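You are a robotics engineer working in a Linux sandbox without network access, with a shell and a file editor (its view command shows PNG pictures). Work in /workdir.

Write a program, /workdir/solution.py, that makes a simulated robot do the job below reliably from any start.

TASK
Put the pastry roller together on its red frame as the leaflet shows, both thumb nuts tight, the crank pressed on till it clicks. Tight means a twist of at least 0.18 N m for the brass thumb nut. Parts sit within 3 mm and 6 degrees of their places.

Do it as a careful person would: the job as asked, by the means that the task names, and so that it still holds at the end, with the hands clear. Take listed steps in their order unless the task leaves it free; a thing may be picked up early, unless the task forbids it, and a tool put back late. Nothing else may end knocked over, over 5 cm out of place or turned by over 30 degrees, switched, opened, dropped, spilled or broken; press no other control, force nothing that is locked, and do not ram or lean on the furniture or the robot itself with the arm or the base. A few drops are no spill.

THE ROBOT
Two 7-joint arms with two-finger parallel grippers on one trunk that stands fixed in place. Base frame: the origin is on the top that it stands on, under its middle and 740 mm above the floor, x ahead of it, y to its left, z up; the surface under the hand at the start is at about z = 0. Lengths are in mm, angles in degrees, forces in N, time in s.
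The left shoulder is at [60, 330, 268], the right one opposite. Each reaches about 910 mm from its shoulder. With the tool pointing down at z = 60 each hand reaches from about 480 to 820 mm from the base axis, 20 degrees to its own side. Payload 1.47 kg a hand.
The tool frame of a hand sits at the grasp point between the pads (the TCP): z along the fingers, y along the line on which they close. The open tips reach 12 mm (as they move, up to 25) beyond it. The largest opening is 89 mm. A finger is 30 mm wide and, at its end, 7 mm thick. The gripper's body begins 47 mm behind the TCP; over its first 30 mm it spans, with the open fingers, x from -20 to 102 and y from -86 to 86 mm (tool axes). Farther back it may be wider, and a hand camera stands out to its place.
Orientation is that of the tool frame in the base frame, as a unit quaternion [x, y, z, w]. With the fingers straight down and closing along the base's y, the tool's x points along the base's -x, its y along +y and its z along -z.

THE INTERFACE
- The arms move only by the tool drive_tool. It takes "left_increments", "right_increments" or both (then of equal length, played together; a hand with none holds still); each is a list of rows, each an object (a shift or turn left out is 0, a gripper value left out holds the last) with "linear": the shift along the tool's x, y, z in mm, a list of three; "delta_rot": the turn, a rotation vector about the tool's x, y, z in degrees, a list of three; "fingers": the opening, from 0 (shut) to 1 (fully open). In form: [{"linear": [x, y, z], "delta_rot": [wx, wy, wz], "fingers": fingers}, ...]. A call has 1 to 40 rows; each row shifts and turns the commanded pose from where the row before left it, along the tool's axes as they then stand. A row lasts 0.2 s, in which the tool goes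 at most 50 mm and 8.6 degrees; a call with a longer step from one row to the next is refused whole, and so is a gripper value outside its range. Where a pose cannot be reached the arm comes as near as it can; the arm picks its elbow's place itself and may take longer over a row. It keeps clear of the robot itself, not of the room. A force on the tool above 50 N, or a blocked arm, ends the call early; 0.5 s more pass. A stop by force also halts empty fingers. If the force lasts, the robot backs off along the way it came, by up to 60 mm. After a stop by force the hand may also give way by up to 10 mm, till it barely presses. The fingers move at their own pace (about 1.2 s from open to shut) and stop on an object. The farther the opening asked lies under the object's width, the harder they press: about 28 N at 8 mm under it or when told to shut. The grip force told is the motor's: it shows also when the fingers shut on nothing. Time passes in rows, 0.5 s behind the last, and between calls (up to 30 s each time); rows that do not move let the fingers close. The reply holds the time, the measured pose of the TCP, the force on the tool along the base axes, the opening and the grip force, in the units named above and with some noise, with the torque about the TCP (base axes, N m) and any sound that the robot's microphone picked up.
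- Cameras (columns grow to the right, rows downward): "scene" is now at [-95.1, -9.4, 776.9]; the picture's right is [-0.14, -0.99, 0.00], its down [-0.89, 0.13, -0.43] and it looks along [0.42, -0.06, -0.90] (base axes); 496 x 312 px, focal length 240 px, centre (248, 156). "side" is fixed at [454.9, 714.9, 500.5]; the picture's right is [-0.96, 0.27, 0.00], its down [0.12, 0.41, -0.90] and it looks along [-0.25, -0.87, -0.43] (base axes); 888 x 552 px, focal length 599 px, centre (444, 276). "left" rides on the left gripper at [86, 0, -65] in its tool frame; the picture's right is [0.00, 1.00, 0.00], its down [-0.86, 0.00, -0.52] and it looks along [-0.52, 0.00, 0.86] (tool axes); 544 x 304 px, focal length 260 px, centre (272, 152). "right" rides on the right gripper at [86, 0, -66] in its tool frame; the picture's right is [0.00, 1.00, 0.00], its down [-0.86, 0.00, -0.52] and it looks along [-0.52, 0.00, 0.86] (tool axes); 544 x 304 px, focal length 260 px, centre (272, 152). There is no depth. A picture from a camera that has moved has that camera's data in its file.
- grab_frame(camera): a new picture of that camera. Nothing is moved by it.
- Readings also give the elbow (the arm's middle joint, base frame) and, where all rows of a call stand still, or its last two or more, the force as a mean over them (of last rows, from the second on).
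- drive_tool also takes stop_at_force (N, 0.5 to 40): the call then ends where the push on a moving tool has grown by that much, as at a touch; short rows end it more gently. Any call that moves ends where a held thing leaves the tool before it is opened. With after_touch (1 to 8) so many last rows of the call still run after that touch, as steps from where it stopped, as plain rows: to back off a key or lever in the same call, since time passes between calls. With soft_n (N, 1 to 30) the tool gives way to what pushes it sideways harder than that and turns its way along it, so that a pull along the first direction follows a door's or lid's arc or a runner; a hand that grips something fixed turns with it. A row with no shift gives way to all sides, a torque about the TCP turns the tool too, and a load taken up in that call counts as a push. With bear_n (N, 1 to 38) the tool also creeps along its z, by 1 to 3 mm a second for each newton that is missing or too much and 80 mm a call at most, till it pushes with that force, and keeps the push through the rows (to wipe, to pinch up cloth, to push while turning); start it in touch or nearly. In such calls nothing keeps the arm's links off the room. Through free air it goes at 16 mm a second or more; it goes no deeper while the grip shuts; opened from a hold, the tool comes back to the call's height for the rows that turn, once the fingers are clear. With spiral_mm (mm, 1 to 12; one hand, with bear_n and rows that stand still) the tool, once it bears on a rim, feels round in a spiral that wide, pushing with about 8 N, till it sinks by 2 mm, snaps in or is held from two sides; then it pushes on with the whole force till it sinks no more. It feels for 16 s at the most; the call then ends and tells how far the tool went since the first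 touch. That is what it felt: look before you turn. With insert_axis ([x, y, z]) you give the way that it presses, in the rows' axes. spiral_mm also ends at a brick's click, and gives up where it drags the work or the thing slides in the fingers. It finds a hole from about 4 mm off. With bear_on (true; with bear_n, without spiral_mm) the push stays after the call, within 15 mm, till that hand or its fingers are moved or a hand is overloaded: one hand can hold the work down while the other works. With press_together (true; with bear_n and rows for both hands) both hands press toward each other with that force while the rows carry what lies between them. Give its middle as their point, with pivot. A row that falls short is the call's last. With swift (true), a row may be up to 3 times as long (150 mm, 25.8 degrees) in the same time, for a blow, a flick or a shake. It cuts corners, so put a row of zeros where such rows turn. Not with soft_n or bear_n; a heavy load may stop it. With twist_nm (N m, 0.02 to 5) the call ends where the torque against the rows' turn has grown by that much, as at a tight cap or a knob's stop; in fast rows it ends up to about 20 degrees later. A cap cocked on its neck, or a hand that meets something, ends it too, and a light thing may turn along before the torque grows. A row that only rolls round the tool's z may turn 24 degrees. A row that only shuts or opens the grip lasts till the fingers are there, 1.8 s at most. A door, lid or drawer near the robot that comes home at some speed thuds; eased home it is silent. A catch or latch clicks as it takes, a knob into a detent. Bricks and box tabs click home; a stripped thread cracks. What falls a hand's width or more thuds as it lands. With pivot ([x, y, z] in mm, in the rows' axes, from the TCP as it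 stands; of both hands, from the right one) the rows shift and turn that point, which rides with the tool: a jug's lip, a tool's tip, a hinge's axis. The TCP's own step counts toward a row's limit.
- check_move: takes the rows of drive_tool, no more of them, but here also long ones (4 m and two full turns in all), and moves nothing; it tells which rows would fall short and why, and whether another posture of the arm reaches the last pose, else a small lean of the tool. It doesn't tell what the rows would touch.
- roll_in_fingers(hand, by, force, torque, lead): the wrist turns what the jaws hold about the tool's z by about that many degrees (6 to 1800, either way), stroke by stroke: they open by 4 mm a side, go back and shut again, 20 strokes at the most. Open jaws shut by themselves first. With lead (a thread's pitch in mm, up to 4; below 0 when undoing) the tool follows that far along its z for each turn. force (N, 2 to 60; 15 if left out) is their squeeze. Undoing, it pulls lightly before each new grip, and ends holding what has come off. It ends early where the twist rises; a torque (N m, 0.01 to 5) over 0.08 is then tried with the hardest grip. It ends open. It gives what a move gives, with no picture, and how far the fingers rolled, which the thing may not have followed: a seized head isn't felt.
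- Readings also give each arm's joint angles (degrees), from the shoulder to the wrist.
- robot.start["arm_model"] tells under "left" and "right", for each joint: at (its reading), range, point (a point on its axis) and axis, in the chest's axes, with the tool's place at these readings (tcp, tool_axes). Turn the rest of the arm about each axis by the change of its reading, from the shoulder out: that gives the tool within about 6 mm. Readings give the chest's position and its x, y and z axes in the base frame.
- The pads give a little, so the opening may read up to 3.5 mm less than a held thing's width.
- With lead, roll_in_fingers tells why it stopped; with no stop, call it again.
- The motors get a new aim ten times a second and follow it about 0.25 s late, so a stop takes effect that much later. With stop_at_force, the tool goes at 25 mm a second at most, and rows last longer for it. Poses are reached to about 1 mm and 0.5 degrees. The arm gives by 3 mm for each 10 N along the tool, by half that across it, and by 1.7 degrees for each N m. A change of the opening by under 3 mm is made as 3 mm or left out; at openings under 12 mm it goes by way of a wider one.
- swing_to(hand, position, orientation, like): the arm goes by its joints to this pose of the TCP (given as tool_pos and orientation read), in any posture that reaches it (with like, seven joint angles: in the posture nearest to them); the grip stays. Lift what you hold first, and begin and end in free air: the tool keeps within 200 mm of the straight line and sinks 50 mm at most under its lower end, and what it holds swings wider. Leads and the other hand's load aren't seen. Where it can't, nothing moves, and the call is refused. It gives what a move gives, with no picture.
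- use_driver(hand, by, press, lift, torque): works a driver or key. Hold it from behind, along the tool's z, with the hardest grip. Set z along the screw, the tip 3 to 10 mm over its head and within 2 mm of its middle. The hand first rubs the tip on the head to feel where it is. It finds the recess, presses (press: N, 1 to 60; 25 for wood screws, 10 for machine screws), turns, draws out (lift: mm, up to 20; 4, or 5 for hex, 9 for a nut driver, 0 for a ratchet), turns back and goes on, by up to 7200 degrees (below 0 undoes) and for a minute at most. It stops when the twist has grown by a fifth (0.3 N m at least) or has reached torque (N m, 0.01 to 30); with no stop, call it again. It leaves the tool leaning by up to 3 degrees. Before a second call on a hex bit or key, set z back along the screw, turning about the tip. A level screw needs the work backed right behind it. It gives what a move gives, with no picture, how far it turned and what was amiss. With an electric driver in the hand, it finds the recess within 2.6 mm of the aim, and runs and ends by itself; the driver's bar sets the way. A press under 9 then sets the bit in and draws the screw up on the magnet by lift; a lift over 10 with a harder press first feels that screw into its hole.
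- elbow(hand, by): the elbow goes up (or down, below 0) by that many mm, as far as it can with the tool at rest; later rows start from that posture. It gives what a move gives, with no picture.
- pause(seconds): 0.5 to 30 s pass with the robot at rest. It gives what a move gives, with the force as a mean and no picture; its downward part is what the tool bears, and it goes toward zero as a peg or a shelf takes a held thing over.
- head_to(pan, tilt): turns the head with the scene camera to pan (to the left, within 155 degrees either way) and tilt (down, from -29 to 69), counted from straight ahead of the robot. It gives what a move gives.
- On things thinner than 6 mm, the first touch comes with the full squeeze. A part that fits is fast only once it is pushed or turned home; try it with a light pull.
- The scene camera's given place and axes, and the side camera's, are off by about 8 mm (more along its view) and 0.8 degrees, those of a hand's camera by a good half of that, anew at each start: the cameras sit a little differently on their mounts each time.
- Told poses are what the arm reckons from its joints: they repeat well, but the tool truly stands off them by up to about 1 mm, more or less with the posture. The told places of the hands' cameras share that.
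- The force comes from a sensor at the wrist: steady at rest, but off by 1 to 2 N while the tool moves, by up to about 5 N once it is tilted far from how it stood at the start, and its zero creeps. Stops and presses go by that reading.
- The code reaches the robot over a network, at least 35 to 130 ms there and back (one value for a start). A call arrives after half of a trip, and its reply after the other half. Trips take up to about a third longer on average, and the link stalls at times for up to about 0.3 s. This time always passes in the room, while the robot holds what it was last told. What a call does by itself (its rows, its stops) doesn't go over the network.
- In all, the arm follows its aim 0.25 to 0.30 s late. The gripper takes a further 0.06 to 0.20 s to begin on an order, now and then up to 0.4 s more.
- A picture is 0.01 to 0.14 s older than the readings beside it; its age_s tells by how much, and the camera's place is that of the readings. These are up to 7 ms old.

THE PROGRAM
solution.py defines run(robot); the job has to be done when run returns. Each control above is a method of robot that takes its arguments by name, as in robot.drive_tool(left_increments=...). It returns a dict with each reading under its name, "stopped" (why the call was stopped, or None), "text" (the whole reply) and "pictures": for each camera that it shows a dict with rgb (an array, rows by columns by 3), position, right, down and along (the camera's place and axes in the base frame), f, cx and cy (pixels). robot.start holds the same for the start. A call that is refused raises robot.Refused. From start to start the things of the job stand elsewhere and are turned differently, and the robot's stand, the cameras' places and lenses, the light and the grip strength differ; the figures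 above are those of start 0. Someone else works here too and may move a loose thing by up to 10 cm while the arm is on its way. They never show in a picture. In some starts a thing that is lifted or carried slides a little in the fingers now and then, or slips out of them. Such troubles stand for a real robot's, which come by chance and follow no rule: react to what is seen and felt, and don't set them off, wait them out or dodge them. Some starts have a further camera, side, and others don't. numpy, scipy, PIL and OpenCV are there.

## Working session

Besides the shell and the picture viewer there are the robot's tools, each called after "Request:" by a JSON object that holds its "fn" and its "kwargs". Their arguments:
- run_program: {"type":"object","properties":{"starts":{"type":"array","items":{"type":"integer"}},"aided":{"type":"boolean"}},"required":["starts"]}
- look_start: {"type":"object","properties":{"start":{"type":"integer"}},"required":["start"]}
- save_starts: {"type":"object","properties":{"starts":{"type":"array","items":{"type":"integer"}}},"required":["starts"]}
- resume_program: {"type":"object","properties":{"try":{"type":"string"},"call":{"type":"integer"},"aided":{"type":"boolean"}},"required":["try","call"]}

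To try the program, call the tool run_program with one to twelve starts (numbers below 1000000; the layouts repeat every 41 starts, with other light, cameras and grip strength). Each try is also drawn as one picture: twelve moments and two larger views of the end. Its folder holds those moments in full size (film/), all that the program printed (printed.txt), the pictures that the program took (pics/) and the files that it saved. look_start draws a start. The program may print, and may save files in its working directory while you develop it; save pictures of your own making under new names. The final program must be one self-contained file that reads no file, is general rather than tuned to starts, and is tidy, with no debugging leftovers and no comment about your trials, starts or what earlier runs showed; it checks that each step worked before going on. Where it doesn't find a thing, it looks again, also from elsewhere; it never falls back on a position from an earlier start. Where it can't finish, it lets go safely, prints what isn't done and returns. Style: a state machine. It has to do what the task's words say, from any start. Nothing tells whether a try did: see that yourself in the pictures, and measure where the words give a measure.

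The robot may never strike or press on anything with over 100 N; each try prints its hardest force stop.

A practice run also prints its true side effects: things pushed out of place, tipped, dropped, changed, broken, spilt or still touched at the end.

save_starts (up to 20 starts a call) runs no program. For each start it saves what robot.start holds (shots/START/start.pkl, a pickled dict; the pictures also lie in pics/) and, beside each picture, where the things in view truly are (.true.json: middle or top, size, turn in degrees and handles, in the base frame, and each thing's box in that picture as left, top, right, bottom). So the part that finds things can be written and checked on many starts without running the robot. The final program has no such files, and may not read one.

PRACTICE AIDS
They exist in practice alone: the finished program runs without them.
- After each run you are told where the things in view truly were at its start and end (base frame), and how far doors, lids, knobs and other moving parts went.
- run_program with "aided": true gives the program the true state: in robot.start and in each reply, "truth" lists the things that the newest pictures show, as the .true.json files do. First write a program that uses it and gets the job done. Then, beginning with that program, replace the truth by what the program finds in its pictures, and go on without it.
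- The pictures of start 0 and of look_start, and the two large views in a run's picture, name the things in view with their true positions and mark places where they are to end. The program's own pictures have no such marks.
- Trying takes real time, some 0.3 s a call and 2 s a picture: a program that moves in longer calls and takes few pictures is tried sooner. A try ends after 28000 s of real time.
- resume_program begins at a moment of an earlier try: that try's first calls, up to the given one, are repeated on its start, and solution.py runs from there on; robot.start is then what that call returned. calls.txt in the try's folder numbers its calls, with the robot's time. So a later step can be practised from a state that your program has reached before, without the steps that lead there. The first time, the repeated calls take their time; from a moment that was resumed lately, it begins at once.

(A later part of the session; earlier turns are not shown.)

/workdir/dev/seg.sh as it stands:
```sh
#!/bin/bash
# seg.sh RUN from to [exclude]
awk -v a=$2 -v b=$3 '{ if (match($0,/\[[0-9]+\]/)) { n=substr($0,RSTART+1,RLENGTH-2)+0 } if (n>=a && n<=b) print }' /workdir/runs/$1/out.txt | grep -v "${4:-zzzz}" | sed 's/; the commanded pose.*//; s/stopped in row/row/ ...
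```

```bash
cd /workdir; dev/seg.sh 040_start57 60 110 zzz 260; echo ------; dev/seg.sh 040_start67 225 400 "confirm\|load\|aside\|at grasp\|sighting\|review" 200
```

```text
 [60] load 14.0 [0.79 0.79] [-0.37 0.59 -1.58] [-0.37 0.59 -1.58]
 [62] load 14.0 [0.78 0.78] [-0.48 0.78 -1.21] [-0.48 0.78 -1.21]
 [62] target [-0.44 0.76 0.04 -0. -0. 0.26] [0.73 0.8 ]
 [63] aim [0.12 0.68 0.71] [-0.13 -0.06 0.39]
 [64] aim [-0.78 1.38 -0.19] [-0.13 -0.06 0.39]
[64] t=115 == lower (lower left bearing block)
 [65] sink 85.11 [-0.28 0.58] [ 1.6 -1.8 -0.4] [-0.06 -0.04 -0.05] True
 [66] sink 27.51 [-0.18 0.48] [ 0.3 0.3 -0.4] [-0.04 0.04 -0.02] True
 [67] sink 22.51 [-0.18 0.28] [ 0.2 -0.1 -0.4] [-0.01 0.03 -0.02] True
[69] t=126 == withdraw_from_part (lower left bearing block)
[71] t=129 == inspect (lower left bearing block)
 [72] on frame -1.22 [-0.79 0.34 -1.22 -0.15 0.18 0.16] [0.77 0.82 0.79 0.97 0.37]
[72] t=129 == choose (lower right bearing block)
 [72] try lower right bearing block True right 1.63 [273.85 177.24 15. ] [-0. -0. -1.] 32 
 [73] travel right [273.85 177.24 148. ] 225
 [76] TEXT right hand out of reach, approached as far as the arm can: row 1
[76] t=137 == approach (lower right bearing block)
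 [77] confirm bearing block [273.81 178.05 14.73] [-0.09 0.83 -0.14 -0. -0. -0.17] [0.9 0.9 0.93 0.77 1. 0.96 1. ]
 [79] confirm bearing block [274.12 178.28 14.16] [ 0.11 0.14 -0.48 -0. -0. 0.07] [0.8 0.8 0.85 0.66 1. 0.98 1. ]
 [81] at grasp [-0.03 0.32 0.1 ] [0.1 0.3 0. ]
[81] t=143 == grasp (lower right bearing block)
 [84] gripped 14.0 [-0.1 0. 0.2] [-0.99 0.52 -0.05 0. 0. -0.03] [0.54 0.47 0.41]
 [84] aside [0. 0. 0.]
 [87] load 14.0 [0.83 0.83] [-1.67 1.48 -0.92] [-1.67 1.48 -0.92]
[87] t=148 == offer (lower right bearing block)
 [88] travel right [ 339.57 -129.17 249.95] 180
 [91] load 14.0 [0.81 0.81] [-1.6 1.51 -0.92] [-1.6 1.51 -0.92]
 [93] load 14.0 [0.77 0.77] [-1.35 1.32 -0.88] [-1.35 1.32 -0.88]
 [93] target [ 0.27 -0.34 0.06 0. -0. 0.05] [0.83 0.7 ]
 [94] aim [ 1.36 0.51 -0.41] [ 0.13 -0.13 0.32]
 [95] aim [ 1.16 0.21 -0.31] [ 0.13 -0.13 0.32]
[95] t=161 == lower (lower right bearing block)
 [96] TEXT row 12 (right hand): touch
 [96] sink 92.19 [1.16 0.41] [ 0.2 0.1 -0.2] [-0.03 0.04 -0.01] False
 [97] TEXT the right tool went since the first touch: [-1.3, -0.3, -0.4]
 [97] TEXT row 8 (right hand): the force on the tool passed its limit at 50 N (the readings are from after the stop)
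 [97] feel 17.19 [ -1.5 -0.3 -75.1] row 8 (right hand): the force on the tool passed its limit at 50 N (the readings are from after the stop)
[99] t=189 == withdraw_from_part (lower right bearing block)
[101] t=192 == inspect (lower right bearing block)
 [102] on frame 0.09 [-0.44 0.22 0.09 0.04 0.06 -0.37] [0.77 0.82 0.76 0.84 0.37]
[102] t=192 == choose (wooden roller)
 [102] try wooden roller True right 0.86 [ 361.06 -213.85 17.65] [-0.05 0.18 -0.98] 54 
 [103] travel right [ 369.87 -235.14 135.51] 225
[104] t=195 == approach (wooden roller)
 [105] confirm wooden roller [ 361.73 -214.49 17.71] [ 0.66 -0.64 0.03 -0. 0. 0.27] [0.73 0.73 0.75 0.62 0.89 0.75 1. ]
 [107] confirm wooden roller [ 361.01 -214.59 17.32] [-0.12 -0.03 -0.11 -0. 0. -0.23] [0.53 0.53 0.65 0.62 0.9 0.74 0.99]
 [109] at grasp [-0.23 0.17 0.51] [0.3 0.5 0. ]
[109] t=201 == grasp (wooden roller)
------
[228] t=359 == grasp (upper left bearing block)
 [231] gripped 54.9 [ 0.3 -0.7 0.6] [ 0.52 -0.22 -0.2 -0. 0. -0.13] [0.71 0.54 0.57]
[234] t=365 == set_down (upper left bearing block)
 [235] travel left [139.98 -50.56 93.6 ] 130
 [237] TEXT left hand out of reach, approached as far as the arm can: row 1
 [240] TEXT row 10 (left hand): touch
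 [240] set down [-0.08 -0.84 -0.1 ] [-0.3 -0.4 0.6]
 [243] TEXT left hand out of reach, approached as far as the arm can: row 3 (row 3: the arm would meet the other arm; short by 8.0 mm and 0.0 degrees)
upper left bearing block: the left arm: a pose is out of reach
[243] t=379 == recover (upper left bearing block)
 [244] TEXT left hand out of reach, approached as far as the arm can: row 1 (row 1: the arm would meet the other arm; short by 5.0 mm and 0.0 degrees)
[244] t=380 == choose (upper left bearing block)
 [244] try upper left bearing block True left 1.14 [140. -50. 15.] [-0. 0. -1.] 32 
 [245] travel left [140. -50. 148.] 130
[247] t=385 == approach (upper left bearing block)
[252] t=390 == grasp (upper left bearing block)
 [255] gripped 13.9 [ 0.2 -0.3 0.4] [-0.66 -0.27 -0.02 -0. 0. 0.2 ] [0.92 0.46 0.38]
[258] t=395 == offer (upper left bearing block)
 [259] travel left [ 341.18 -190. 249.92] 130
 [263] target [-0.07 0.09 0.11 -0. -0. 0.14] [0.84 0.55]
 [264] aim [ 0.78 0.31 -0.93] [ 0.11 -0.11 -0.19]
 [265] aim [ 0.08 0.11 -0.73] [ 0.11 -0.11 -0.19]
[265] t=404 == lower (upper left bearing block)
 [266] sink 45.47 [0.08 0.01] [-0.1 -0.6 -0.3] [ 0.04 -0.03 0.02] True
 [267] sink 4.67 [0.18 0.21] [-1.2 -2.6 0. ] [0.01 0. 0.05] True
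 [268] sink -0.03 [ 0.28 -0.19] [-1.1 0. 3.4] [0.08 0.03 0.01] True
[270] t=414 == withdraw_from_part (upper left bearing block)
[272] t=417 == inspect (upper left bearing block)
 [273] on frame -1.43 [-0.28 0.16 -1.43 -0.53 -0.01 -0.42] [0.85 0.9 0.65 0.97 0.8 ]
[273] t=417 == choose (upper right bearing block)
 [273] try upper right bearing block False right 23.15 [ 227.35 -319.3 15. ] [ 0.53 -0.68 -0.5 ] 33.5 
 [276] check: right hand would fall short: row 20 (row 20: the arm would meet the robot's body; short by 93.0 mm and 0.0 degrees; no clear posture reaches the last pose from here; it does with the too
 [277] check: right hand would fall short: row 21 (row 21: the arm would meet the robot's body; short by 92.0 mm and 0.0 degrees; no clear posture reaches the last pose from here; it does with the too
 [277] travel right [ 166.85 -241.21 85.89] None
 [277] try upper right bearing block False right 23.39 [ 227.35 -319.3 15. ] [-0.03 0.54 -0.84] 0 [-11.65 -43.47 0. ]
 [278] travel right [ 243.2 -347.2 127.88] 327
[280] t=446 == shove (upper right bearing block)
 [282] TEXT right hand out of reach, approached as far as the arm can: row 3 (row 3: the arm would meet the robot's body; short by 4.0 mm and 0.0 degrees)
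[284] t=456 == choose (upper right bearing block)
[284] t=456 == find (upper right bearing block)
 [285] travel right [ 237.23 -341.04 216. ] 130
 [289] travel right [ 221.53 -356.74 216. ] 216
 [292] TEXT right hand out of reach, approached as far as the arm can: row 1
[293] t=472 == choose (upper right bearing block)
 [293] try upper right bearing block False right 22.96 [ 227.05 -319.1 15. ] [ 0.53 -0.69 -0.5 ] 33.5 
 [294] travel right [ 167.02 -240.65 85.89] 340
 [296] TEXT right hand out of reach, approached as far as the arm can: row 1
[296] t=484 == approach (upper right bearing block)
 [298] TEXT right hand out of reach, approached as far as the arm can: row 1 (row 1: the arm would meet the robot's body; short by 5.0 mm and 0.0 degrees)
upper right bearing block: the right arm: a pose is out of reach
[298] t=485 == recover (upper right bearing block)
 [300] TEXT right hand out of reach, approached as far as the arm can: row 1
[300] t=489 == choose (upper right bearing block)
 [300] try upper right bearing block False right 23.27 [ 227.19 -320.07 15. ] [ 0.53 -0.68 -0.5 ] 33.5 
 [300] travel right [ 166.73 -241.94 85.89] None
 [300] try upper right bearing block False right 24.5 [ 227.19 -320.07 15. ] [ 0.03 -0.54 -0.84] 0 [-11.65 -43.47 0. ]
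 [300] travel right [ 231.33 -218.74 118.88] None
 [300] try upper right bearing block False right 24.98 [ 227.19 -320.07 15. ] [-0.3 0.45 -0.84] 0 [-31.82 31.82 0. ]
 [300] travel right [ 294.27 -407.27 127.88] None
 [300] try upper right bearing block False right 25.21 [ 227.19 -320.07 15. ] [-0.03 0.54 -0.84] 0 [-31.82 31.82 0. ]
 [300] travel right [ 265.27 -424.43 127.88] None
 [300] try upper right bearing block False right 25.68 [ 227.19 -320.07 15. ] [-0.03 0.54 -0.84] 0 [-31.82 31.82 0. ]
 [300] travel right [ 259.61 -418.77 127.88] None
 [300] try upper right bearing block False right 27.37 [ 227.19 -320.07 15. ] [-0.03 0.54 -0.84] 0 [-31.82 31.82 0. ]
 [300] travel right [ 265.27 -424.43 127.88] None
 [300] try upper right bearing block False right 23.27 [ 227.19 -320.07 15. ] [ 0.53 -0.68 -0.5 ] 33.5 
 [300] travel right [ 166.73 -241.94 85.89] None
 [300] try upper right bearing block False left 70.18 [ 227.19 -320.07 15. ] [-0. -0. -1.] 73.5 
 [300] travel right [ 300. -700. 330.] None
 [303] check: left hand would fall short: row 23, 24, 25 (row 23: the arm would meet the other arm; short by 15.0 mm and 2.0 degrees; no clear posture reaches the last pose from here; it does with the
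 [304] check: left hand would fall short: row 23, 24, 25 (row 23: the arm would meet the other arm; short by 13.0 mm and 2.0 degrees; no clear posture reaches the last pose from here; it does with the
 [305] check: left hand would fall short: row 24, 25 (row 24: the arm would meet the other arm; short by 11.0 mm and 0.0 degrees; no clear posture reaches the last pose from here; it does with the too
 [305] travel left [ 227.19 -320.07 132.42] None
 [305] try upper right bearing block False left 70.63 [ 227.19 -320.07 15. ] [-0. -0. -1.] 73.5 
 [306] check: left hand would fall short: row 19, 20, 21 (row 19: the arm would meet the other arm; short by 8.0 mm and 0.0 degrees; no clear posture reaches the last pose from here; it does with the 
 [307] check: left hand would fall short: row 19, 20, 21 (row 19: the arm would meet the other arm; short by 9.0 mm and 0.0 degrees; no clear posture reaches the last pose from here; it does with the 
 [308] check: left hand would fall short: row 21, 22 (row 21: the arm would meet the other arm; short by 8.0 mm and 0.0 degrees; no clear posture reaches the last pose from here; it does with the tool
 [308] travel left [ 227.19 -320.07 132.42] None
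 [308] try upper right bearing block False left 75.52 [ 227.19 -320.07 15. ] [ 0.31 -0.4 -0.87] 33.5 
 [309] check: left hand would fall short: row 21, 22, 23 (row 21: the arm would meet the other arm; short by 58.0 mm and 14.0 degrees; no clear posture reaches the last pose from here; it does with th
 [310] check: left hand would fall short: row 19, 20, 21, 22 (row 19: the arm would meet the other arm; short by 10.0 mm and 2.0 degrees; no clear posture reaches the last pose from here; it does with
 [311] check: left hand would fall short: row 21, 22 (row 21: the arm would meet the other arm; short by 121.0 mm and 1.0 degrees; no clear posture reaches the last pose from here; it does with the to
 [312] check: left hand would fall short: row 21, 22, 23 (row 21: the arm would meet the other arm; short by 7.0 mm and 2.0 degrees; no clear posture reaches the last pose from here; it does with the 
 [313] check: left hand would fall short: row 23, 24 (row 23: the arm would meet the other arm; short by 53.0 mm and 0.0 degrees; no clear posture reaches the last pose from here; it does with the too
 [314] check: left hand would fall short: row 23, 24 (row 23: the arm would meet the other arm; short by 96.0 mm and 0.0 degrees; no clear posture reaches the last pose from here; it does with the too
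 [314] travel left [ 191.81 -274.35 127.12] None
 [314] try upper right bearing block False left 75.52 [ 227.19 -320.07 15. ] [ 0.31 -0.4 -0.87] 33.5 
 [315] check: left hand would fall short: row 18, 19, 20 (row 18: the arm would meet the other arm; short by 63.0 mm and 6.0 degrees; no clear posture reaches the last pose from here; it does with the
 [316] check: left hand would fall short: row 18, 19, 20 (row 18: the arm would meet the other arm; short by 61.0 mm and 5.0 degrees; no clear posture reaches the last pose from here; it does with the
 [317] check: left hand would fall short: row 20, 21 (row 20: the arm would meet the other arm; short by 122.0 mm and 0.0 degrees; no clear posture reaches the last pose from here; it does with the to
 [318] check: left hand would fall short: row 19, 20, 21 (row 19: the arm would meet the other arm; short by 6.0 mm and 1.0 degrees; no clear posture reaches the last pose from here; it does with the 
 [319] check: left hand would fall short: row 21, 22 (row 21: the arm would meet the other arm; short by 56.0 mm and 0.0 degrees; no clear posture reaches the last pose from here; it does with the too
 [320] check: left hand would fall short: row 20, 21 (row 20: the arm would meet the other arm; short by 96.0 mm and 0.0 degrees; no clear posture reaches the last pose from here; it does with the too
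 [320] travel left [ 191.81 -274.35 127.12] None
 [320] try upper right bearing block False left 79.52 [ 227.19 -320.07 15. ] [ 0.43 -0.56 -0.71] 33.5 
 [321] check: left hand would fall short: row 17, 18, 19 (row 17: the arm would meet the other arm; short by 70.0 mm and 7.0 degrees; no clear posture reaches the last pose from here; it does with the
 [322] check: left hand would fall short: row 18, 19, 20 (row 18: the arm would meet the other arm; short by 50.0 mm and 5.0 degrees; no clear posture reaches the last pose from here; it does with the
 [323] check: left hand would fall short: row 19, 20 (row 19: the arm would meet the other arm; short by 17.0 mm and 0.0 degrees; no clear posture reaches the last pose from here; it does with the too
 [324] check: left hand would fall short: row 19, 20 (row 19: the arm would meet the other arm; short by 178.0 mm and 0.0 degrees; no clear posture reaches the last pose from here; it does with the to
 [325] check: left hand would fall short: row 20, 21 (row 20: the arm would meet the other arm; short by 7.0 mm and 0.0 degrees; no clear posture reaches the last pose from here; it does with the tool
 [326] check: left hand would fall short: row 20, 21 (row 20: the arm would meet the other arm; short by 11.0 mm and 0.0 degrees; no clear posture reaches the last pose from here; it does with the too
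 [326] travel left [ 177.42 -255.76 104.8 ] None
 [326] try upper right bearing block False left 92.8 [ 227.19 -320.07 15. ] [ 0.16 -0.2 -0.97] 33.5 
 [327] check: left hand would fall short: row 18, 19, 20 (row 18: the arm would meet the other arm; short by 51.0 mm and 4.0 degrees; no clear posture reaches the last pose from here; it does with the
 [328] check: left hand would fall short: row 18, 19, 20 (row 18: the arm would meet the other arm; short by 67.0 mm and 6.0 degrees; no clear posture reaches the last pose from here; it does with the
 [329] check: left hand would fall short: row 20, 21 (row 20: the arm would meet the other arm; short by 98.0 mm and 0.0 degrees; no clear posture reaches the last pose from here; it does with the too
 [330] check: left hand would fall short: row 20, 21 (row 20: the arm would meet the other arm; short by 141.0 mm and 0.0 degrees; no clear posture reaches the last pose from here; it does with the to
 [331] check: left hand would fall short: row 21, 22 (row 21: the arm would meet the other arm; short by 62.0 mm and 0.0 degrees; no clear posture reaches the last pose from here; it does with the too
 [332] check: left hand would fall short: row 21, 22 (row 21: the arm would meet the other arm; short by 70.0 mm and 0.0 degrees; no clear posture reaches the last pose from here; it does with the too
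 [332] travel left [ 200.93 -286.13 130.95] None
 [332] try upper right bearing block False left 93.32 [ 227.19 -320.07 15. ] [ 0.16 -0.2 -0.97] 33.5 
 [333] check: left hand would fall short: row 22, 23, 24 (row 22: the arm would meet the other arm; short by 45.0 mm and 11.0 degrees; no clear posture reaches the last pose from here; it does with th
 [334] check: left hand would fall short: row 21, 22, 23, 24 (row 21: the arm would meet the other arm; short by 5.0 mm and 1.0 degrees; no clear posture reaches the last pose from here; it does with 
 [335] check: left hand would fall short: row 23, 24 (row 23: the arm would meet the other arm; short by 96.0 mm and 0.0 degrees; no clear posture reaches the last pose from here; it does with the too
 [336] check: left hand would fall short: row 23, 24 (row 23: the arm would meet the other arm; short by 143.0 mm and 0.0 degrees; no clear posture reaches the last pose from here; it does with the to
 [337] check: left hand would fall short: row 24, 25 (row 24: the arm would meet the other arm; short by 61.0 mm and 0.0 degrees; no clear posture reaches the last pose from here; it does with the too
 [338] check: left hand would fall short: row 24, 25 (row 24: the arm would meet the other arm; short by 75.0 mm and 0.0 degrees; no clear posture reaches the last pose from here; it does with the too
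 [338] travel left [ 200.93 -286.13 130.95] None
 [338] try upper right bearing block False left 243.57 [ 227.19 -320.07 15. ] [ 0.2 0.16 -0.97] 73.5 
 [338] travel left [ 207.74 -335.12 129.97] None
upper right bearing block: no hand can get at it
[338] t=523 == recover (upper right bearing block)
[338] t=523 == choose (upper right bearing block)
[338] t=523 == find (upper right bearing block)
 [339] travel right [ 242.89 -320.07 216. ] 330
 [341] TEXT right hand out of reach, approached as far as the arm can: row 1
 [343] travel right [ 227.19 -304.37 216. ] 218
[346] t=540 == choose (upper right bearing block)
 [346] try upper right bearing block False right 23.13 [ 226.71 -318.76 15. ] [ 0.53 -0.68 -0.5 ] 33.5 
 [347] travel right [ 166.17 -240.69 85.89] 216
 [349] TEXT right hand out of reach, approached as far as the arm can: row 1
 [351] TEXT right hand out of reach, approached as far as the arm can: row 1
[352] t=555 == approach (upper right bearing block)
 [354] TEXT right hand out of reach, approached as far as the arm can: row 1 (row 1: the arm would meet the robot's body; short by 7.0 mm and 0.0 degrees)
upper right bearing block: the right arm: a pose is out of reach
[354] t=556 == recover (upper right bearing block)
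[355] t=559 == choose (upper right bearing block)
 [355] try upper right bearing block False right 23.28 [ 226.98 -319.88 15. ] [ 0.53 -0.68 -0.5 ] 33.5 
 [355] travel right [ 166.45 -241.81 85.89] None
 [355] try upper right bearing block False right 23.36 [ 226.98 -319.88 15. ] [-0.03 0.54 -0.84] 0 [-11.65 -43.47 0. ]
 [355] travel right [ 242.59 -347.79 127.88] None
 [355] try upper right bearing block False right 24.3 [ 226.98 -319.88 15. ] [ 0.03 -0.54 -0.84] 0 [-11.65 -43.47 0. ]
 [355] travel right [ 231.04 -218.55 118.88] None
 [355] try upper right bearing block False right 24.99 [ 226.98 -319.88 15. ] [-0.3 0.45 -0.84] 0 [-31.82 31.82 0. ]
 [355] travel right [ 294.13 -407.03 127.88] None
 [355] try upper right bearing block False right 25.24 [ 226.98 -319.88 15. ] [-0.03 0.54 -0.84] 0 [-31.82 31.82 0. ]
 [355] travel right [ 265.15 -424.23 127.88] None
 [355] try upper right bearing block False right 25.67 [ 226.98 -319.88 15. ] [-0.03 0.54 -0.84] 0 [-31.82 31.82 0. ]
 [355] travel right [ 259.49 -418.58 127.88] None
 [355] try upper right bearing block False right 27.41 [ 226.98 -319.88 15. ] [-0.03 0.54 -0.84] 0 [-31.82 31.82 0. ]
 [355] travel right [ 265.15 -424.23 127.88] None
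 [355] try upper right bearing block False right 23.28 [ 226.98 -319.88 15. ] [ 0.53 -0.68 -0.5 ] 33.5 
 [355] travel right [ 166.45 -241.81 85.89] None
 [355] try upper right bearing block False left 70.6 [ 226.98 -319.88 15. ] [-0. -0. -1.] 73.5 
 [355] travel right [ 300. -700. 330.] None
 [358] check: left hand would fall short: row 23, 24, 25 (row 23: the arm would meet the other arm; short by 16.0 mm and 2.0 degrees; no clear posture reaches the last pose from here; it does with the
 [359] check: left hand would fall short: row 23, 24, 25 (row 23: the arm would meet the other arm; short by 14.0 mm and 2.0 degrees; no clear posture reaches the last pose from here; it does with the
 [360] check: left hand would fall short: row 24, 25 (row 24: the arm would meet the other arm; short by 11.0 mm and 0.0 degrees; no clear posture reaches the last pose from here; it does with the too
 [360] travel left [ 226.98 -319.88 132.42] None
 [360] try upper right bearing block False left 70.87 [ 226.98 -319.88 15. ] [-0. -0. -1.] 73.5 
 [361] check: left hand would fall short: row 19, 20, 21 (row 19: the arm would meet the other arm; short by 8.0 mm and 0.0 degrees; no clear posture reaches the last pose from here; it does with the 
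 [362] check: left hand would fall short: row 19, 20, 21 (row 19: the arm would meet the other arm; short by 9.0 mm and 0.0 degrees; no clear posture reaches the last pose from here; it does with the 
 [363] check: left hand would fall short: row 21, 22 (row 21: the arm would meet the other arm; short by 8.0 mm and 0.0 degrees; no clear posture reaches the last pose from here; it does with the tool
 [363] travel left [ 226.98 -319.88 132.42] None
 [363] try upper right bearing block False left 75.99 [ 226.98 -319.88 15. ] [ 0.31 -0.4 -0.87] 33.5 
 [364] check: left hand would fall short: row 18, 19, 20 (row 18: the arm would meet the other arm; short by 63.0 mm and 6.0 degrees; no clear posture reaches the last pose from here; it does with the
 [365] check: left hand would fall short: row 18, 19, 20 (row 18: the arm would meet the other arm; short by 61.0 mm and 5.0 degrees; no clear posture reaches the last pose from here; it does with the
 [366] check: left hand would fall short: row 20, 21 (row 20: the arm would meet the other arm; short by 122.0 mm and 0.0 degrees; no clear posture reaches the last pose from here; it does with the to
 [367] check: left hand would fall short: row 19, 20, 21 (row 19: the arm would meet the other arm; short by 6.0 mm and 1.0 degrees; no clear posture reaches the last pose from here; it does with the 
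 [368] check: left hand would fall short: row 21, 22 (row 21: the arm would meet the other arm; short by 56.0 mm and 0.0 degrees; no clear posture reaches the last pose from here; it does with the too
 [369] check: left hand would fall short: row 20, 21 (row 20: the arm would meet the other arm; short by 97.0 mm and 0.0 degrees; no clear posture reaches the last pose from here; it does with the too
 [369] travel left [ 191.56 -274.2 127.12] None
 [369] try upper right bearing block False left 75.99 [ 226.98 -319.88 15. ] [ 0.31 -0.4 -0.87] 33.5 
 [370] check: left hand would fall short: row 21, 22, 23 (row 21: the arm would meet the other arm; short by 58.0 mm and 14.0 degrees; no clear posture reaches the last pose from here; it does with th
 [371] check: left hand would fall short: row 19, 20, 21, 22 (row 19: the arm would meet the other arm; short by 10.0 mm and 2.0 degrees; no clear posture reaches the last pose from here; it does with
 [372] check: left hand would fall short: row 21, 22 (row 21: the arm would meet the other arm; short by 122.0 mm and 1.0 degrees; no clear posture reaches the last pose from here; it does with the to
 [373] check: left hand would fall short: row 21, 22, 23 (row 21: the arm would meet the other arm; short by 7.0 mm and 2.0 degrees; no clear posture reaches the last pose from here; it does with the 
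 [374] check: left hand would fall short: row 23, 24 (row 23: the arm would meet the other arm; short by 53.0 mm and 0.0 degrees; no clear posture reaches the last pose from here; it does with the too
 [375] check: left hand would fall short: row 23, 24 (row 23: the arm would meet the other arm; short by 97.0 mm and 0.0 degrees; no clear posture reaches the last pose from here; it does with the too
 [375] travel left [ 191.56 -274.2 127.12] None
 [375] try upper right bearing block False left 79.99 [ 226.98 -319.88 15. ] [ 0.43 -0.56 -0.71] 33.5 
 [376] check: left hand would fall short: row 17, 18, 19 (row 17: the arm would meet the other arm; short by 69.0 mm and 7.0 degrees; no clear posture reaches the last pose from here; it does with the
 [377] check: left hand would fall short: row 16, 17, 18, 19 (row 16: the arm would meet the other arm; short by 5.0 mm and 0.0 degrees; no clear posture reaches the last pose from here; it does with 
 [378] check: left hand would fall short: row 19, 20 (row 19: the arm would meet the other arm; short by 17.0 mm and 0.0 degrees; no clear posture reaches the last pose from here; it does with the too
 [379] check: left hand would fall short: row 19, 20 (row 19: the arm would meet the other arm; short by 178.0 mm and 0.0 degrees; no clear posture reaches the last pose from here; it does with the to
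 [380] check: left hand would fall short: row 20, 21 (row 20: the arm would meet the other arm; short by 7.0 mm and 0.0 degrees; no clear posture reaches the last pose from here; it does with the tool
 [381] check: left hand would fall short: row 20, 21 (row 20: the arm would meet the other arm; short by 11.0 mm and 0.0 degrees; no clear posture reaches the last pose from here; it does with the too
 [381] travel left [ 177.15 -255.61 104.8 ] None
 [381] try upper right bearing block False left 93.31 [ 226.98 -319.88 15. ] [ 0.16 -0.2 -0.97] 33.5 
 [382] check: left hand would fall short: row 18, 19, 20 (row 18: the arm would meet the other arm; short by 51.0 mm and 4.0 degrees; no clear posture reaches the last pose from here; it does with the
 [383] check: left hand would fall short: row 18, 19, 20 (row 18: the arm would meet the other arm; short by 67.0 mm and 6.0 degrees; no clear posture reaches the last pose from here; it does with the
 [384] check: left hand would fall short: row 20, 21 (row 20: the arm would meet the other arm; short by 98.0 mm and 0.0 degrees; no clear posture reaches the last pose from here; it does with the too
 [385] check: left hand would fall short: row 20, 21 (row 20: the arm would meet the other arm; short by 143.0 mm and 0.0 degrees; no clear posture reaches the last pose from here; it does with the to
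 [386] check: left hand would fall short: row 21, 22 (row 21: the arm would meet the other arm; short by 62.0 mm and 0.0 degrees; no clear posture reaches the last pose from here; it does with the too
 [387] check: left hand would fall short: row 21, 22 (row 21: the arm would meet the other arm; short by 71.0 mm and 0.0 degrees; no clear posture reaches the last pose from here; it does with the too
 [387] travel left [ 200.69 -285.97 130.95] None
 [387] try upper right bearing block False left 93.82 [ 226.98 -319.88 15. ] [ 0.16 -0.2 -0.97] 33.5 
 [388] check: left hand would fall short: row 22, 23, 24 (row 22: the arm would meet the other arm; short by 45.0 mm and 11.0 degrees; no clear posture reaches the last pose from here; it does with th
 [389] check: left hand would fall short: row 21, 22, 23, 24 (row 21: the arm would meet the other arm; short by 5.0 mm and 1.0 degrees; no clear posture reaches the last pose from here; it does with 
 [390] check: left hand would fall short: row 23, 24 (row 23: the arm would meet the other arm; short by 98.0 mm and 0.0 degrees; no clear posture reaches the last pose from here; it does with the too
 [391] check: left hand would fall short: row 23, 24 (row 23: the arm would meet the other arm; short by 142.0 mm and 0.0 degrees; no clear posture reaches the last pose from here; it does with the to
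 [392] check: left hand would fall short: row 24, 25 (row 24: the arm would meet the other arm; short by 61.0 mm and 0.0 degrees; no clear posture reaches the last pose from here; it does with the too
 [393] check: left hand would fall short: row 24, 25 (row 24: the arm would meet the other arm; short by 75.0 mm and 0.0 degrees; no clear posture reaches the last pose from here; it does with the too
 [393] travel left [ 200.69 -285.97 130.95] None
 [393] try upper right bearing block False left 219.74 [ 226.98 -319.88 15. ] [ 0.2 0.16 -0.97] 64.5 
 [393] travel left [ 212.13 -331.4 131.52] None
upper right bearing block: no hand can get at it
[393] t=595 == recover (upper right bearing block)
[393] t=595 == choose (upper right bearing block)
[393] t=595 == find (upper right bearing block)
 [394] travel right [ 242.68 -319.88 216. ] 329
 [396] TEXT right hand out of reach, approached as far as the arm can: row 1
 [398] travel right [ 226.98 -304.18 216. ] 216
```

```bash
cd /workdir; dev/seg.sh 040_start69 415 600 "load\|aside\|at grasp" 200; echo -----; dev/seg.sh 040_start70 325 400 "zzz" 200
```

```text
 [415] sighting chute [599.23 162.99 8.96] [-0. -0. -1.] 0.51 0
 [415] sighting chute [717.98 328.51 9.03] [ 0. -0. -1.] 0.41 0
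 [415] stray pale [535. 310. 10.] 35
 [415] stray pale [535. 357.5 10. ] 20
 [415] stray pale [535. 400. 10.] 15
 [415] stray pale [565. 332.5 10. ] 37
 [415] stray pale [565. 385. 10.] 26
[415] t=954 == choose (chute)
 [415] try chute False left 32.33 [599.23 162.99 9. ] [ 0. -0. -1.] 72.0 
 [416] travel left [599.23 162.99 133.68] 216
[417] t=970 == approach (chute)
 [418] confirm chute [600.49 164.07 9. ] [ 1.1 1.25 0. -0. 0. 2.51] [0. 0.01 0.02 0. 1. 0.01 0.97]
[419] t=971 == choose (chute)
[419] t=971 == find (chute)
 [420] travel left [599.23 178.69 216. ] 280
 [424] travel left [599.23 147.29 216. ] 216
 [428] review stray [535. 310. 10.] [ 1.69 -0.05 0. 0. 0. -18.26] [0.48 0.44]
 [428] review stray [565. 332.5 10. ] [-2.15 -3.53 -0. 0. 0. -0.92] [0.44 0.11]
 [428] sighting chute [654.76 21.26 9. ] [ 0. -0. 1.] 0.52 0
 [428] sighting chute [539.66 306.29 27. ] [-1. 0. -0.] 0.49 1
 [428] sighting chute [691.09 -68.5 8.99] [0. 0. 1.] 0.48 0
 [428] sighting chute [532.23 -26.94 9.01] [ 0. -0. -1.] 0.27 0
[428] t=986 == choose (chute)
chute: no hand can get at it
[428] t=986 == recover (chute)
[429] t=998 == choose (chute)
[429] t=998 == find (chute)
 [430] travel left [601.61 28.03 224.74] 276
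 [433] travel left [602.19 69.33 219.78] 280
 [437] sighting chute [542.09 18.74 26.97] [-1. 0. -0.] 0.39 0
 [437] sighting chute [ 551.79 -197.14 8.96] [-0. -0. 1.] 0.36 0
 [437] sighting chute [777.81 146.32 27.01] [-1. 0. 0.] 0.3 0
 [437] sighting chute [670.09 78.91 8.97] [ 0. 0. -1.] 0.24 0
 [437] try chute False left 5.36 [535. 357.5 10. ] [ 0. 0. -1.] 0 [-64.95 37.5 0. ]
 [438] travel left [559.25 343.5 131.52] 225
[441] t=1045 == shove (chute)
 [442] TEXT row 6 (left hand): touch
[443] t=1049 == choose (chute)
[443] t=1049 == find (chute)
 [444] travel left [502.52 391.95 216. ] 171
 [449] travel left [502.52 360.55 216. ] 216
 [453] review stray [535. 400. 10.] [ 0.23 -3.68 0.01 0. -0. 2.48] [0.25 1. ]
 [453] review stray [565. 385. 10.] [ 1.07 -1.53 0.01 0. 0. -0.79] [0.32 1. ]
 [453] sighting chute [553.73 316.54 9.03] [-0. -0. -1.] 0.69 0
 [453] sighting chute [760.04 238.35 9.03] [-0. 0. 1.] 0.64 0
 [453] sighting chute [777.84 36.27 9.03] [ 0. -0. -1.] 0.56 0
 [453] stray pale [542.5 342.5 10. ] 139
 [453] stray dark [572.5 325. 10. ] 19
 [453] stray pale [570. 380. 10.] 27
[453] t=1064 == choose (chute)
chute: no hand can get at it
[453] t=1064 == recover (chute)
[454] t=1076 == choose (chute)
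[454] t=1076 == find (chute)
 [456] travel right [663.56 185.89 219.65] None
 [457] travel right [641.45 163.07 201.43] 340
 [461] TEXT right hand out of reach, approached as far as the arm can: row 1
 [463] travel right [652.68 126.81 205.43] 202
 [467] sighting chute [657.41 24.1 8.98] [ 0. -0. -1.] 0.48 0
 [467] sighting chute [692.39 276.76 9.21] [ 0. -0. 1.] 0.27 0
 [467] sighting chute [749.27 209.69 27.3 ] [-1. -0. -0.] 0.23 0
 [468] travel right [408.98 221.62 216. ] 225
 [473] travel right [440.38 221.62 216. ] 216
 [477] TEXT right hand out of reach, approached as far as the arm can: row 1
 [478] review stray [542.5 342.5 10. ] [-0.59 -0.67 -0. 0. -0. 1.29] [0.17 0.5 ]
 [478] review stray [572.5 325. 10. ] [ 1.13 -5.08 -0. -0. 0. -0.52] [0. 0.5]
 [478] sighting chute [543.76 298.07 9.02] [-0. -0. -1.] 0.76 0
 [478] sighting chute [576.09 -1.82 8.99] [0. 0. 1.] 0.37 0
[478] t=1125 == choose (chute)
chute: no hand can get at it
[478] t=1125 == recover (chute)
 [480] TEXT right hand out of reach, approached as far as the arm can: row 1
[480] t=1147 == choose (chute)
[480] t=1147 == find (chute)
 [481] travel right [486.89 251.23 218.98] 276
 [486] travel right [507.77 230.53 217.99] 219
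 [489] TEXT right hand out of reach, approached as far as the arm can: row 1
 [491] TEXT right hand out of reach, approached as far as the arm can: row 1
 [492] review stray [570. 380. 10.] [-1.54 -5.48 -0.05 -0. 0. 4.02] [0.26 1. ]
 [492] sighting chute [555.17 289.96 2.3 ] [-0.04 -0.02 -1. ] 0.56 0
 [492] sighting chute [653.47 261.82 8.91] [-0. -0. 1.] 0.24 0
 [492] stray pale [552.5 342.5 10. ] 169
 [493] travel right [408.98 221.62 216. ] 218
 [497] TEXT right hand out of reach, approached as far as the arm can: row 1
 [499] travel right [440.38 221.62 216. ] 217
 [503] review stray [552.5 342.5 10. ] [-3.41 -0.47 -0.05 0. 0. -1.94] [0.33 0.5 ]
 [503] sighting chute [544.34 287.4 9.06] [-0. 0. -1.] 0.75 0
 [503] sighting chute [558.46 9.55 9.01] [-0. 0. 1.] 0.34 0
 [503] sighting chute [ 694.81 -101.65 27. ] [-1. -0. 0.] 0.32 0
[503] t=1193 == choose (chute)
chute: no hand can get at it
[503] t=1193 == recover (chute)
[504] t=1208 == choose (chute)
[504] t=1208 == find (chute)
 [505] travel right [487.06 240.88 218.94] 276
 [510] travel right [528.12 240.19 225.58] 219
 [514] sighting chute [553.22 327.55 2.7 ] [-0.03 -0.05 -1. ] 0.36 0
 [514] sighting chute [605.14 257.81 9.03] [-0. 0. -1.] 0.34 0
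 [514] stray pale [552.5 342.5 10. ] 170
 [515] travel right [408.98 221.62 216. ] 226
 [520] travel right [440.38 221.62 216. ] 216
 [524] review stray [552.5 342.5 10. ] [-0.27 -0.65 0.03 -0. -0. 1.78] [0.3 0.5]
 [524] sighting chute [544. 298.33 9.06] [-0. 0. -1.] 0.75 0
 [525] travel right [426.64 97.33 216. ] 216
 [529] travel right [442.34 81.63 216. ] 216
 [532] sighting chute [ 161.32 -320.05 27. ] [-1. 0. -0.] 0.44 0
 [532] sighting chute [ 556.76 -205.7 8.99] [-0. -0. 1.] 0.41 0
 [532] sighting chute [548.91 -5.96 8.97] [-0. -0. -1.] 0.4 0
 [532] sighting chute [ 705.95 -141.89 8.92] [-0. 0. -1.] 0.38 0
 [533] travel right [167.58 97.42 213.91] 216
 [536] travel right [ 300. -700. 330.] 214
 [539] TEXT right hand out of reach, approached as far as the arm can: row 1
 [540] travel left [164.71 202.29 216. ] 330
 [543] TEXT left hand out of reach, approached as far as the arm can: row 1
 [544] sighting chute [535.57 346.3 8.99] [-0. -0. -1.] 0.57 0
 [544] sighting chute [-24.52 313.78 9.01] [-0. -0. -1.] 0.29 0
[544] t=1281 == choose (chute)
 [544] try chute False left 32.96 [535.57 346.3 9. ] [ 0. -0. -1.] 72.0 
 [545] travel left [535.57 346.3 133.68] 216
[546] t=1290 == approach (chute)
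 [547] confirm chute [531.71 344.34 8.97] [-3.2 -1.09 -0.02 -0. 0. 0.6 ] [0.17 0.17 0.19 0. 1. 0.47 0.86]
[548] t=1291 == choose (chute)
[548] t=1291 == find (chute)
 [549] travel left [551.27 346.3 216. ] 134
 [553] travel left [535.57 330.6 216. ] 216
 [556] sighting chute [553.34 351.27 -1.16] [ 0.08 -0.01 -1. ] 0.56 0
 [556] sighting chute [705.34 316.52 9.05] [ 0. -0. -1.] 0.46 0
 [556] sighting chute [569.6 185.21 27. ] [-1. 0. 0.] 0.43 0
 [556] sighting chute [688.01 355.87 27.04] [-1. 0. -0.] 0.28 0
[556] t=1301 == choose (chute)
chute: no hand can get at it
[556] t=1301 == recover (chute)
[557] t=1322 == choose (chute)
[557] t=1322 == find (chute)
 [558] travel left [553.34 366.97 216. ] 276
 [563] travel left [569.04 351.27 216. ] 218
 [566] sighting chute [713.58 111.77 8.99] [-0. -0. 1.] 0.56 0
 [566] sighting chute [718.56 291.66 9.1 ] [0. 0. 1.] 0.44 0
 [566] sighting chute [569.9 226.02 26.98] [-1. 0. 0.] 0.39 0
 [566] sighting chute [562.74 312.53 26.99] [-1. 0. 0.] 0.38 0
 [566] stray pale [537.5 382.5 10. ] 43
 [566] stray pale [537.5 302.5 10. ] 32
 [566] stray pale [537.5 340. 10. ] 18
 [566] stray pale [597.2 210.47 10. ] 173
 [566] stray pale [560. 330. 10.] 9
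 [566] stray pale [575. 355. 10.] 15
[566] t=1334 == choose (chute)
chute: no hand can get at it
[566] t=1334 == recover (chute)
[567] t=1349 == choose (chute)
[567] t=1349 == find (chute)
 [568] travel left [657.3 151.35 220.56] 276
 [571] travel left [656.87 109.89 223.96] None
 [572] travel left [620.53 151.45 223.77] 280
 [575] review stray [597.2 210.47 10. ] [ 1.89 -6.89 0. 0. -0. -4.26] [0.13 0.77]
 [575] sighting chute [586.62 254.93 9. ] [ 0. -0. 1.] 0.45 0
 [575] sighting chute [ 563.52 -242.89 8.96] [0. 0. 1.] 0.45 0
 [575] sighting chute [584.31 20.29 8.94] [-0. 0. 1.] 0.43 0
 [575] sighting chute [691.24 237.24 55.99] [ 0. 1. -0.] 0.33 0
 [575] sighting chute [716.23 -91.49 8.99] [ 0. -0. -1.] 0.28 0
 [576] travel left [426.64 97.33 216. ] 224
 [580] travel left [426.64 65.93 216. ] 216
 [584] sighting chute [552.8 270.72 9.02] [0. 0. 1.] 0.44 2
 [584] sighting chute [ 708.48 -143.13 8.94] [-0. -0. -1.] 0.43 0
 [584] sighting chute [552.8 -82.97 9.05] [-0. -0. 1.] 0.43 0
 [584] sighting chute [595.86 346.8 8.95] [ 0. 0. -1.] 0.4 2
 [584] sighting chute [ 532.05 -151.85 27. ] [-1. 0. 0.] 0.37 0
 [584] sighting chute [696.91 364.5 9. ] [ 0. 0. -1.] 0.3 0
 [585] travel left [440.38 221.62 216. ] 216
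 [589] travel left [424.68 237.32 216. ] 216
 [592] review stray [537.5 302.5 10. ] [-3.02 1.53 -0. -0. -0. 1.54] [0.17 0.38]
 [592] review stray [537.5 340. 10. ] [0. 0. 0. 0. 0. 0.] [0. 0.]
 [592] review stray [560. 330. 10.] [0. 0. 0. 0. 0. 0.] [0. 0.]
 [592] sighting chute [646.55 23.42 8.99] [-0. 0. 1.] 0.45 0
 [592] sighting chute [554.11 14.15 9.01] [-0. 0. 1.] 0.44 0
 [592] sighting chute [595.28 275.55 8.82] [-0. -0. 1.] 0.39 0
 [592] sighting chute [659.39 212.65 9.03] [0. 0. 1.] 0.32 0
 [592] sighting chute [535.18 280.23 56.08] [-0. 1. -0.] 0.31 0
 [592] sighting chute [710.09 -92.38 9.01] [-0. -0. -1.] 0.31 0
 [592] sighting chute [457.3 258.65 56.05] [-0. 1. 0.] 0.13 0
 [593] travel left [ 414.29 -158.34 216. ] 216
 [598] travel left [ 429.99 -174.04 216. ] 216
-----
 [325] sink 5.97 [-0.02 1.21] [-0.7 -0.1 0.3] [0.14 0.08 0.06] True
 [326] sink 5.87 [-0.12 1.11] [-0.8 0. 0.1] [0.13 0.06 0.06] True
 [327] sink -0.8 [-0.72 0.71] [-2.8 -0.1 0.4] [0.02 0.08 0.18] True
[327] t=554 == centre (white roller)
 [329] TEXT row 5 (right hand): touch
 [329] end [np.float64(-1.004891733661341)] [ 0. 0.2 -1.3]
 [331] TEXT row 7 (right hand): touch
 [331] end [np.float64(-1.004891733661341), np.float64(4.189344216388904)] [ 0.1 -0.8 -1.7]
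 [333] centred [ -0.47 4.41 118.18]
[335] t=565 == withdraw_from_part (white roller)
[337] t=568 == inspect (white roller)
 [338] on frame 2.78 [ 0.88 -0.32 -2.22 -1.22 0.01 -0.65] [0.65 0.76 0.2 0.91 0.97]
[338] t=568 == choose (bridge)
 [338] try bridge True right 0.04 [431.17 -27.94 12. ] [ 0. -0. -1.] 39.2 
 [339] travel right [431.17 -27.94 141.92] 225
[340] t=571 == approach (bridge)
 [341] confirm bridge [429.8 -23.79 12.6 ] [-1.36 3.85 0.22 -0. 0. -0.12] [0.83 0.83 0.73 0.68 1. 0.9 1. ]
 [343] confirm bridge [430.84 -23.15 12.77] [ 0.67 0.47 0.46 -0. 0. -0.04] [0.74 0.74 0.54 0.55 0.98 0.85 1. ]
 [345] at grasp [-0.12 1.12 0.82] [0.1 0. 0.6]
[345] t=578 == grasp (bridge)
 [348] gripped 22.1 [0.1 0.2 0.6] [ 1.84 0.47 -0.01 -0. 0. 0.82] [0.14 0.26 0.52]
 [348] aside [0. 0. 0.]
 [351] load 22.1 [0.19 0.19] [-0.66 1.43 -1.49] [-0.66 1.43 -1.49]
[351] t=583 == offer (bridge)
 [352] travel right [ 338.45 -260.87 243.11] 130
 [354] load 22.1 [0.26 0.26] [-0.22 2.79 -0.44] [-0.22 2.79 -0.44]
 [356] load 22.1 [0.28 0.28] [-0.39 2.68 -0.58] [-0.39 2.68 -0.58]
 [356] target [-0.18 3.16 -0.01 -0. 0. -0.95] [0.7 0.19]
 [357] aim [ 0.31 0.28 -0.5 ] [-0.24 -0.4 -0.08]
 [358] aim [-0.69 0.78 -0.5 ] [-0.24 -0.4 -0.08]
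[358] t=594 == lower (bridge)
 [359] TEXT row 4 (right hand): touch
 [359] sink 37.51 [-0.29 0.18] [-0.7 -0.7 0.9] [0.07 0.11 0.08] False
 [360] TEXT the right tool went since the first touch: [-3.9, 1.3, -7.3]
 [360] TEXT row 8 (right hand): it sank and bears again, or is held from two sides
 [360] feel 30.38 [-3.8 1.3 -7.4] row 8 (right hand): it sank and bears again, or is held from two sides
 [361] TEXT row 3 (right hand): touch
 [361] sink 30.66 [ 0.5 -0. ] [-0.4 0.2 0.5] [-0.01 0.01 0.03] False
 [362] TEXT the right tool went since the first touch: [-4.0, -3.1, -9.1]
 [362] TEXT row 8 (right hand): it sank and bears again, or is held from two sides
 [362] feel 21.69 [-3.8 -2.9 -9. ] row 8 (right hand): it sank and bears again, or is held from two sides
bridge: it does not go on
[362] t=614 == recover (bridge)
 [364] load 22.1 [0.32 0.32] [-0.27 3.02 -1.85] [-0.27 3.02 -1.85]
[364] t=617 == set_down (bridge)
 [365] travel right [340.74 -68.09 101.11] 228
 [368] load 22.1 [0.22 0.22] [-0.23 0.65 -3.05] [-0.23 0.65 -3.05]
 [370] TEXT row 8 (right hand): touch
 [370] set down [ 0.16 -0.31 1.69] [ 0.1 -0.2 -1. ]
[373] t=634 == choose (bridge)
 [373] try bridge True right 0.07 [340. -70. 12.] [-0. 0. -1.] 39.2 
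 [374] travel right [340. -70. 141.92] 130
[375] t=636 == approach (bridge)
 [376] confirm bridge [340.35 -69.62 12.43] [ 0.33 0.39 0.31 0. -0. -1.64] [0.79 0.79 0.79 0.77 1. 0.88 1. ]
 [378] confirm bridge [340.26 -70.58 12.69] [-0.06 -0.32 0.37 0. 0. 0.04] [0.7 0.7 0.63 0.68 0.97 0.85 1. ]
 [380] at grasp [-0.19 -0.17 0.22] [ 0.4 -0.2 0.4]
[380] t=642 == grasp (bridge)
 [383] gripped 22.1 [ 0.6 -0.4 1. ] [-0.44 -1.37 -0.02 0. 0. 1.13] [0.15 0.33 0.51]
 [383] aside [0. 0. 0.]
 [386] load 22.1 [0.18 0.18] [-0.13 0.43 -0.08] [-0.13 0.43 -0.08]
[386] t=648 == offer (bridge)
 [387] travel right [ 339.13 -261.1 243.92] 225
 [390] load 22.1 [0.24 0.24] [-0.14 0.46 -0.1 ] [-0.14 0.46 -0.1 ]
 [392] load 22.1 [0.23 0.23] [-0.17 -0.09 -0.57] [-0.17 -0.09 -0.57]
 [392] target [-0.01 3.15 0.04 0. 0. -0.81] [0.66 0.19]
 [393] aim [ 0.27 0.53 -0.26] [-0.17 -0.08 0.41]
 [394] aim [0.27 0.33 0.24] [-0.17 -0.08 0.41]
[394] t=663 == lower (bridge)
 [395] TEXT row 6 (right hand): touch
 [395] sink 36.84 [1.47 0.83] [ 0.8 -0.1 0.6] [0.05 0.05 0.05] False
 [396] TEXT the right tool went since the first touch: [-0.6, 0.1, -37.9]
 [396] TEXT row 8 (right hand): it sank and bears again, or is held from two sides
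 [396] feel -0.78 [ -1.2 -0.6 -37.6] row 8 (right hand): it sank and bears again, or is held from two sides
[398] t=675 == withdraw_from_part (bridge)
[400] t=679 == inspect (bridge)
```

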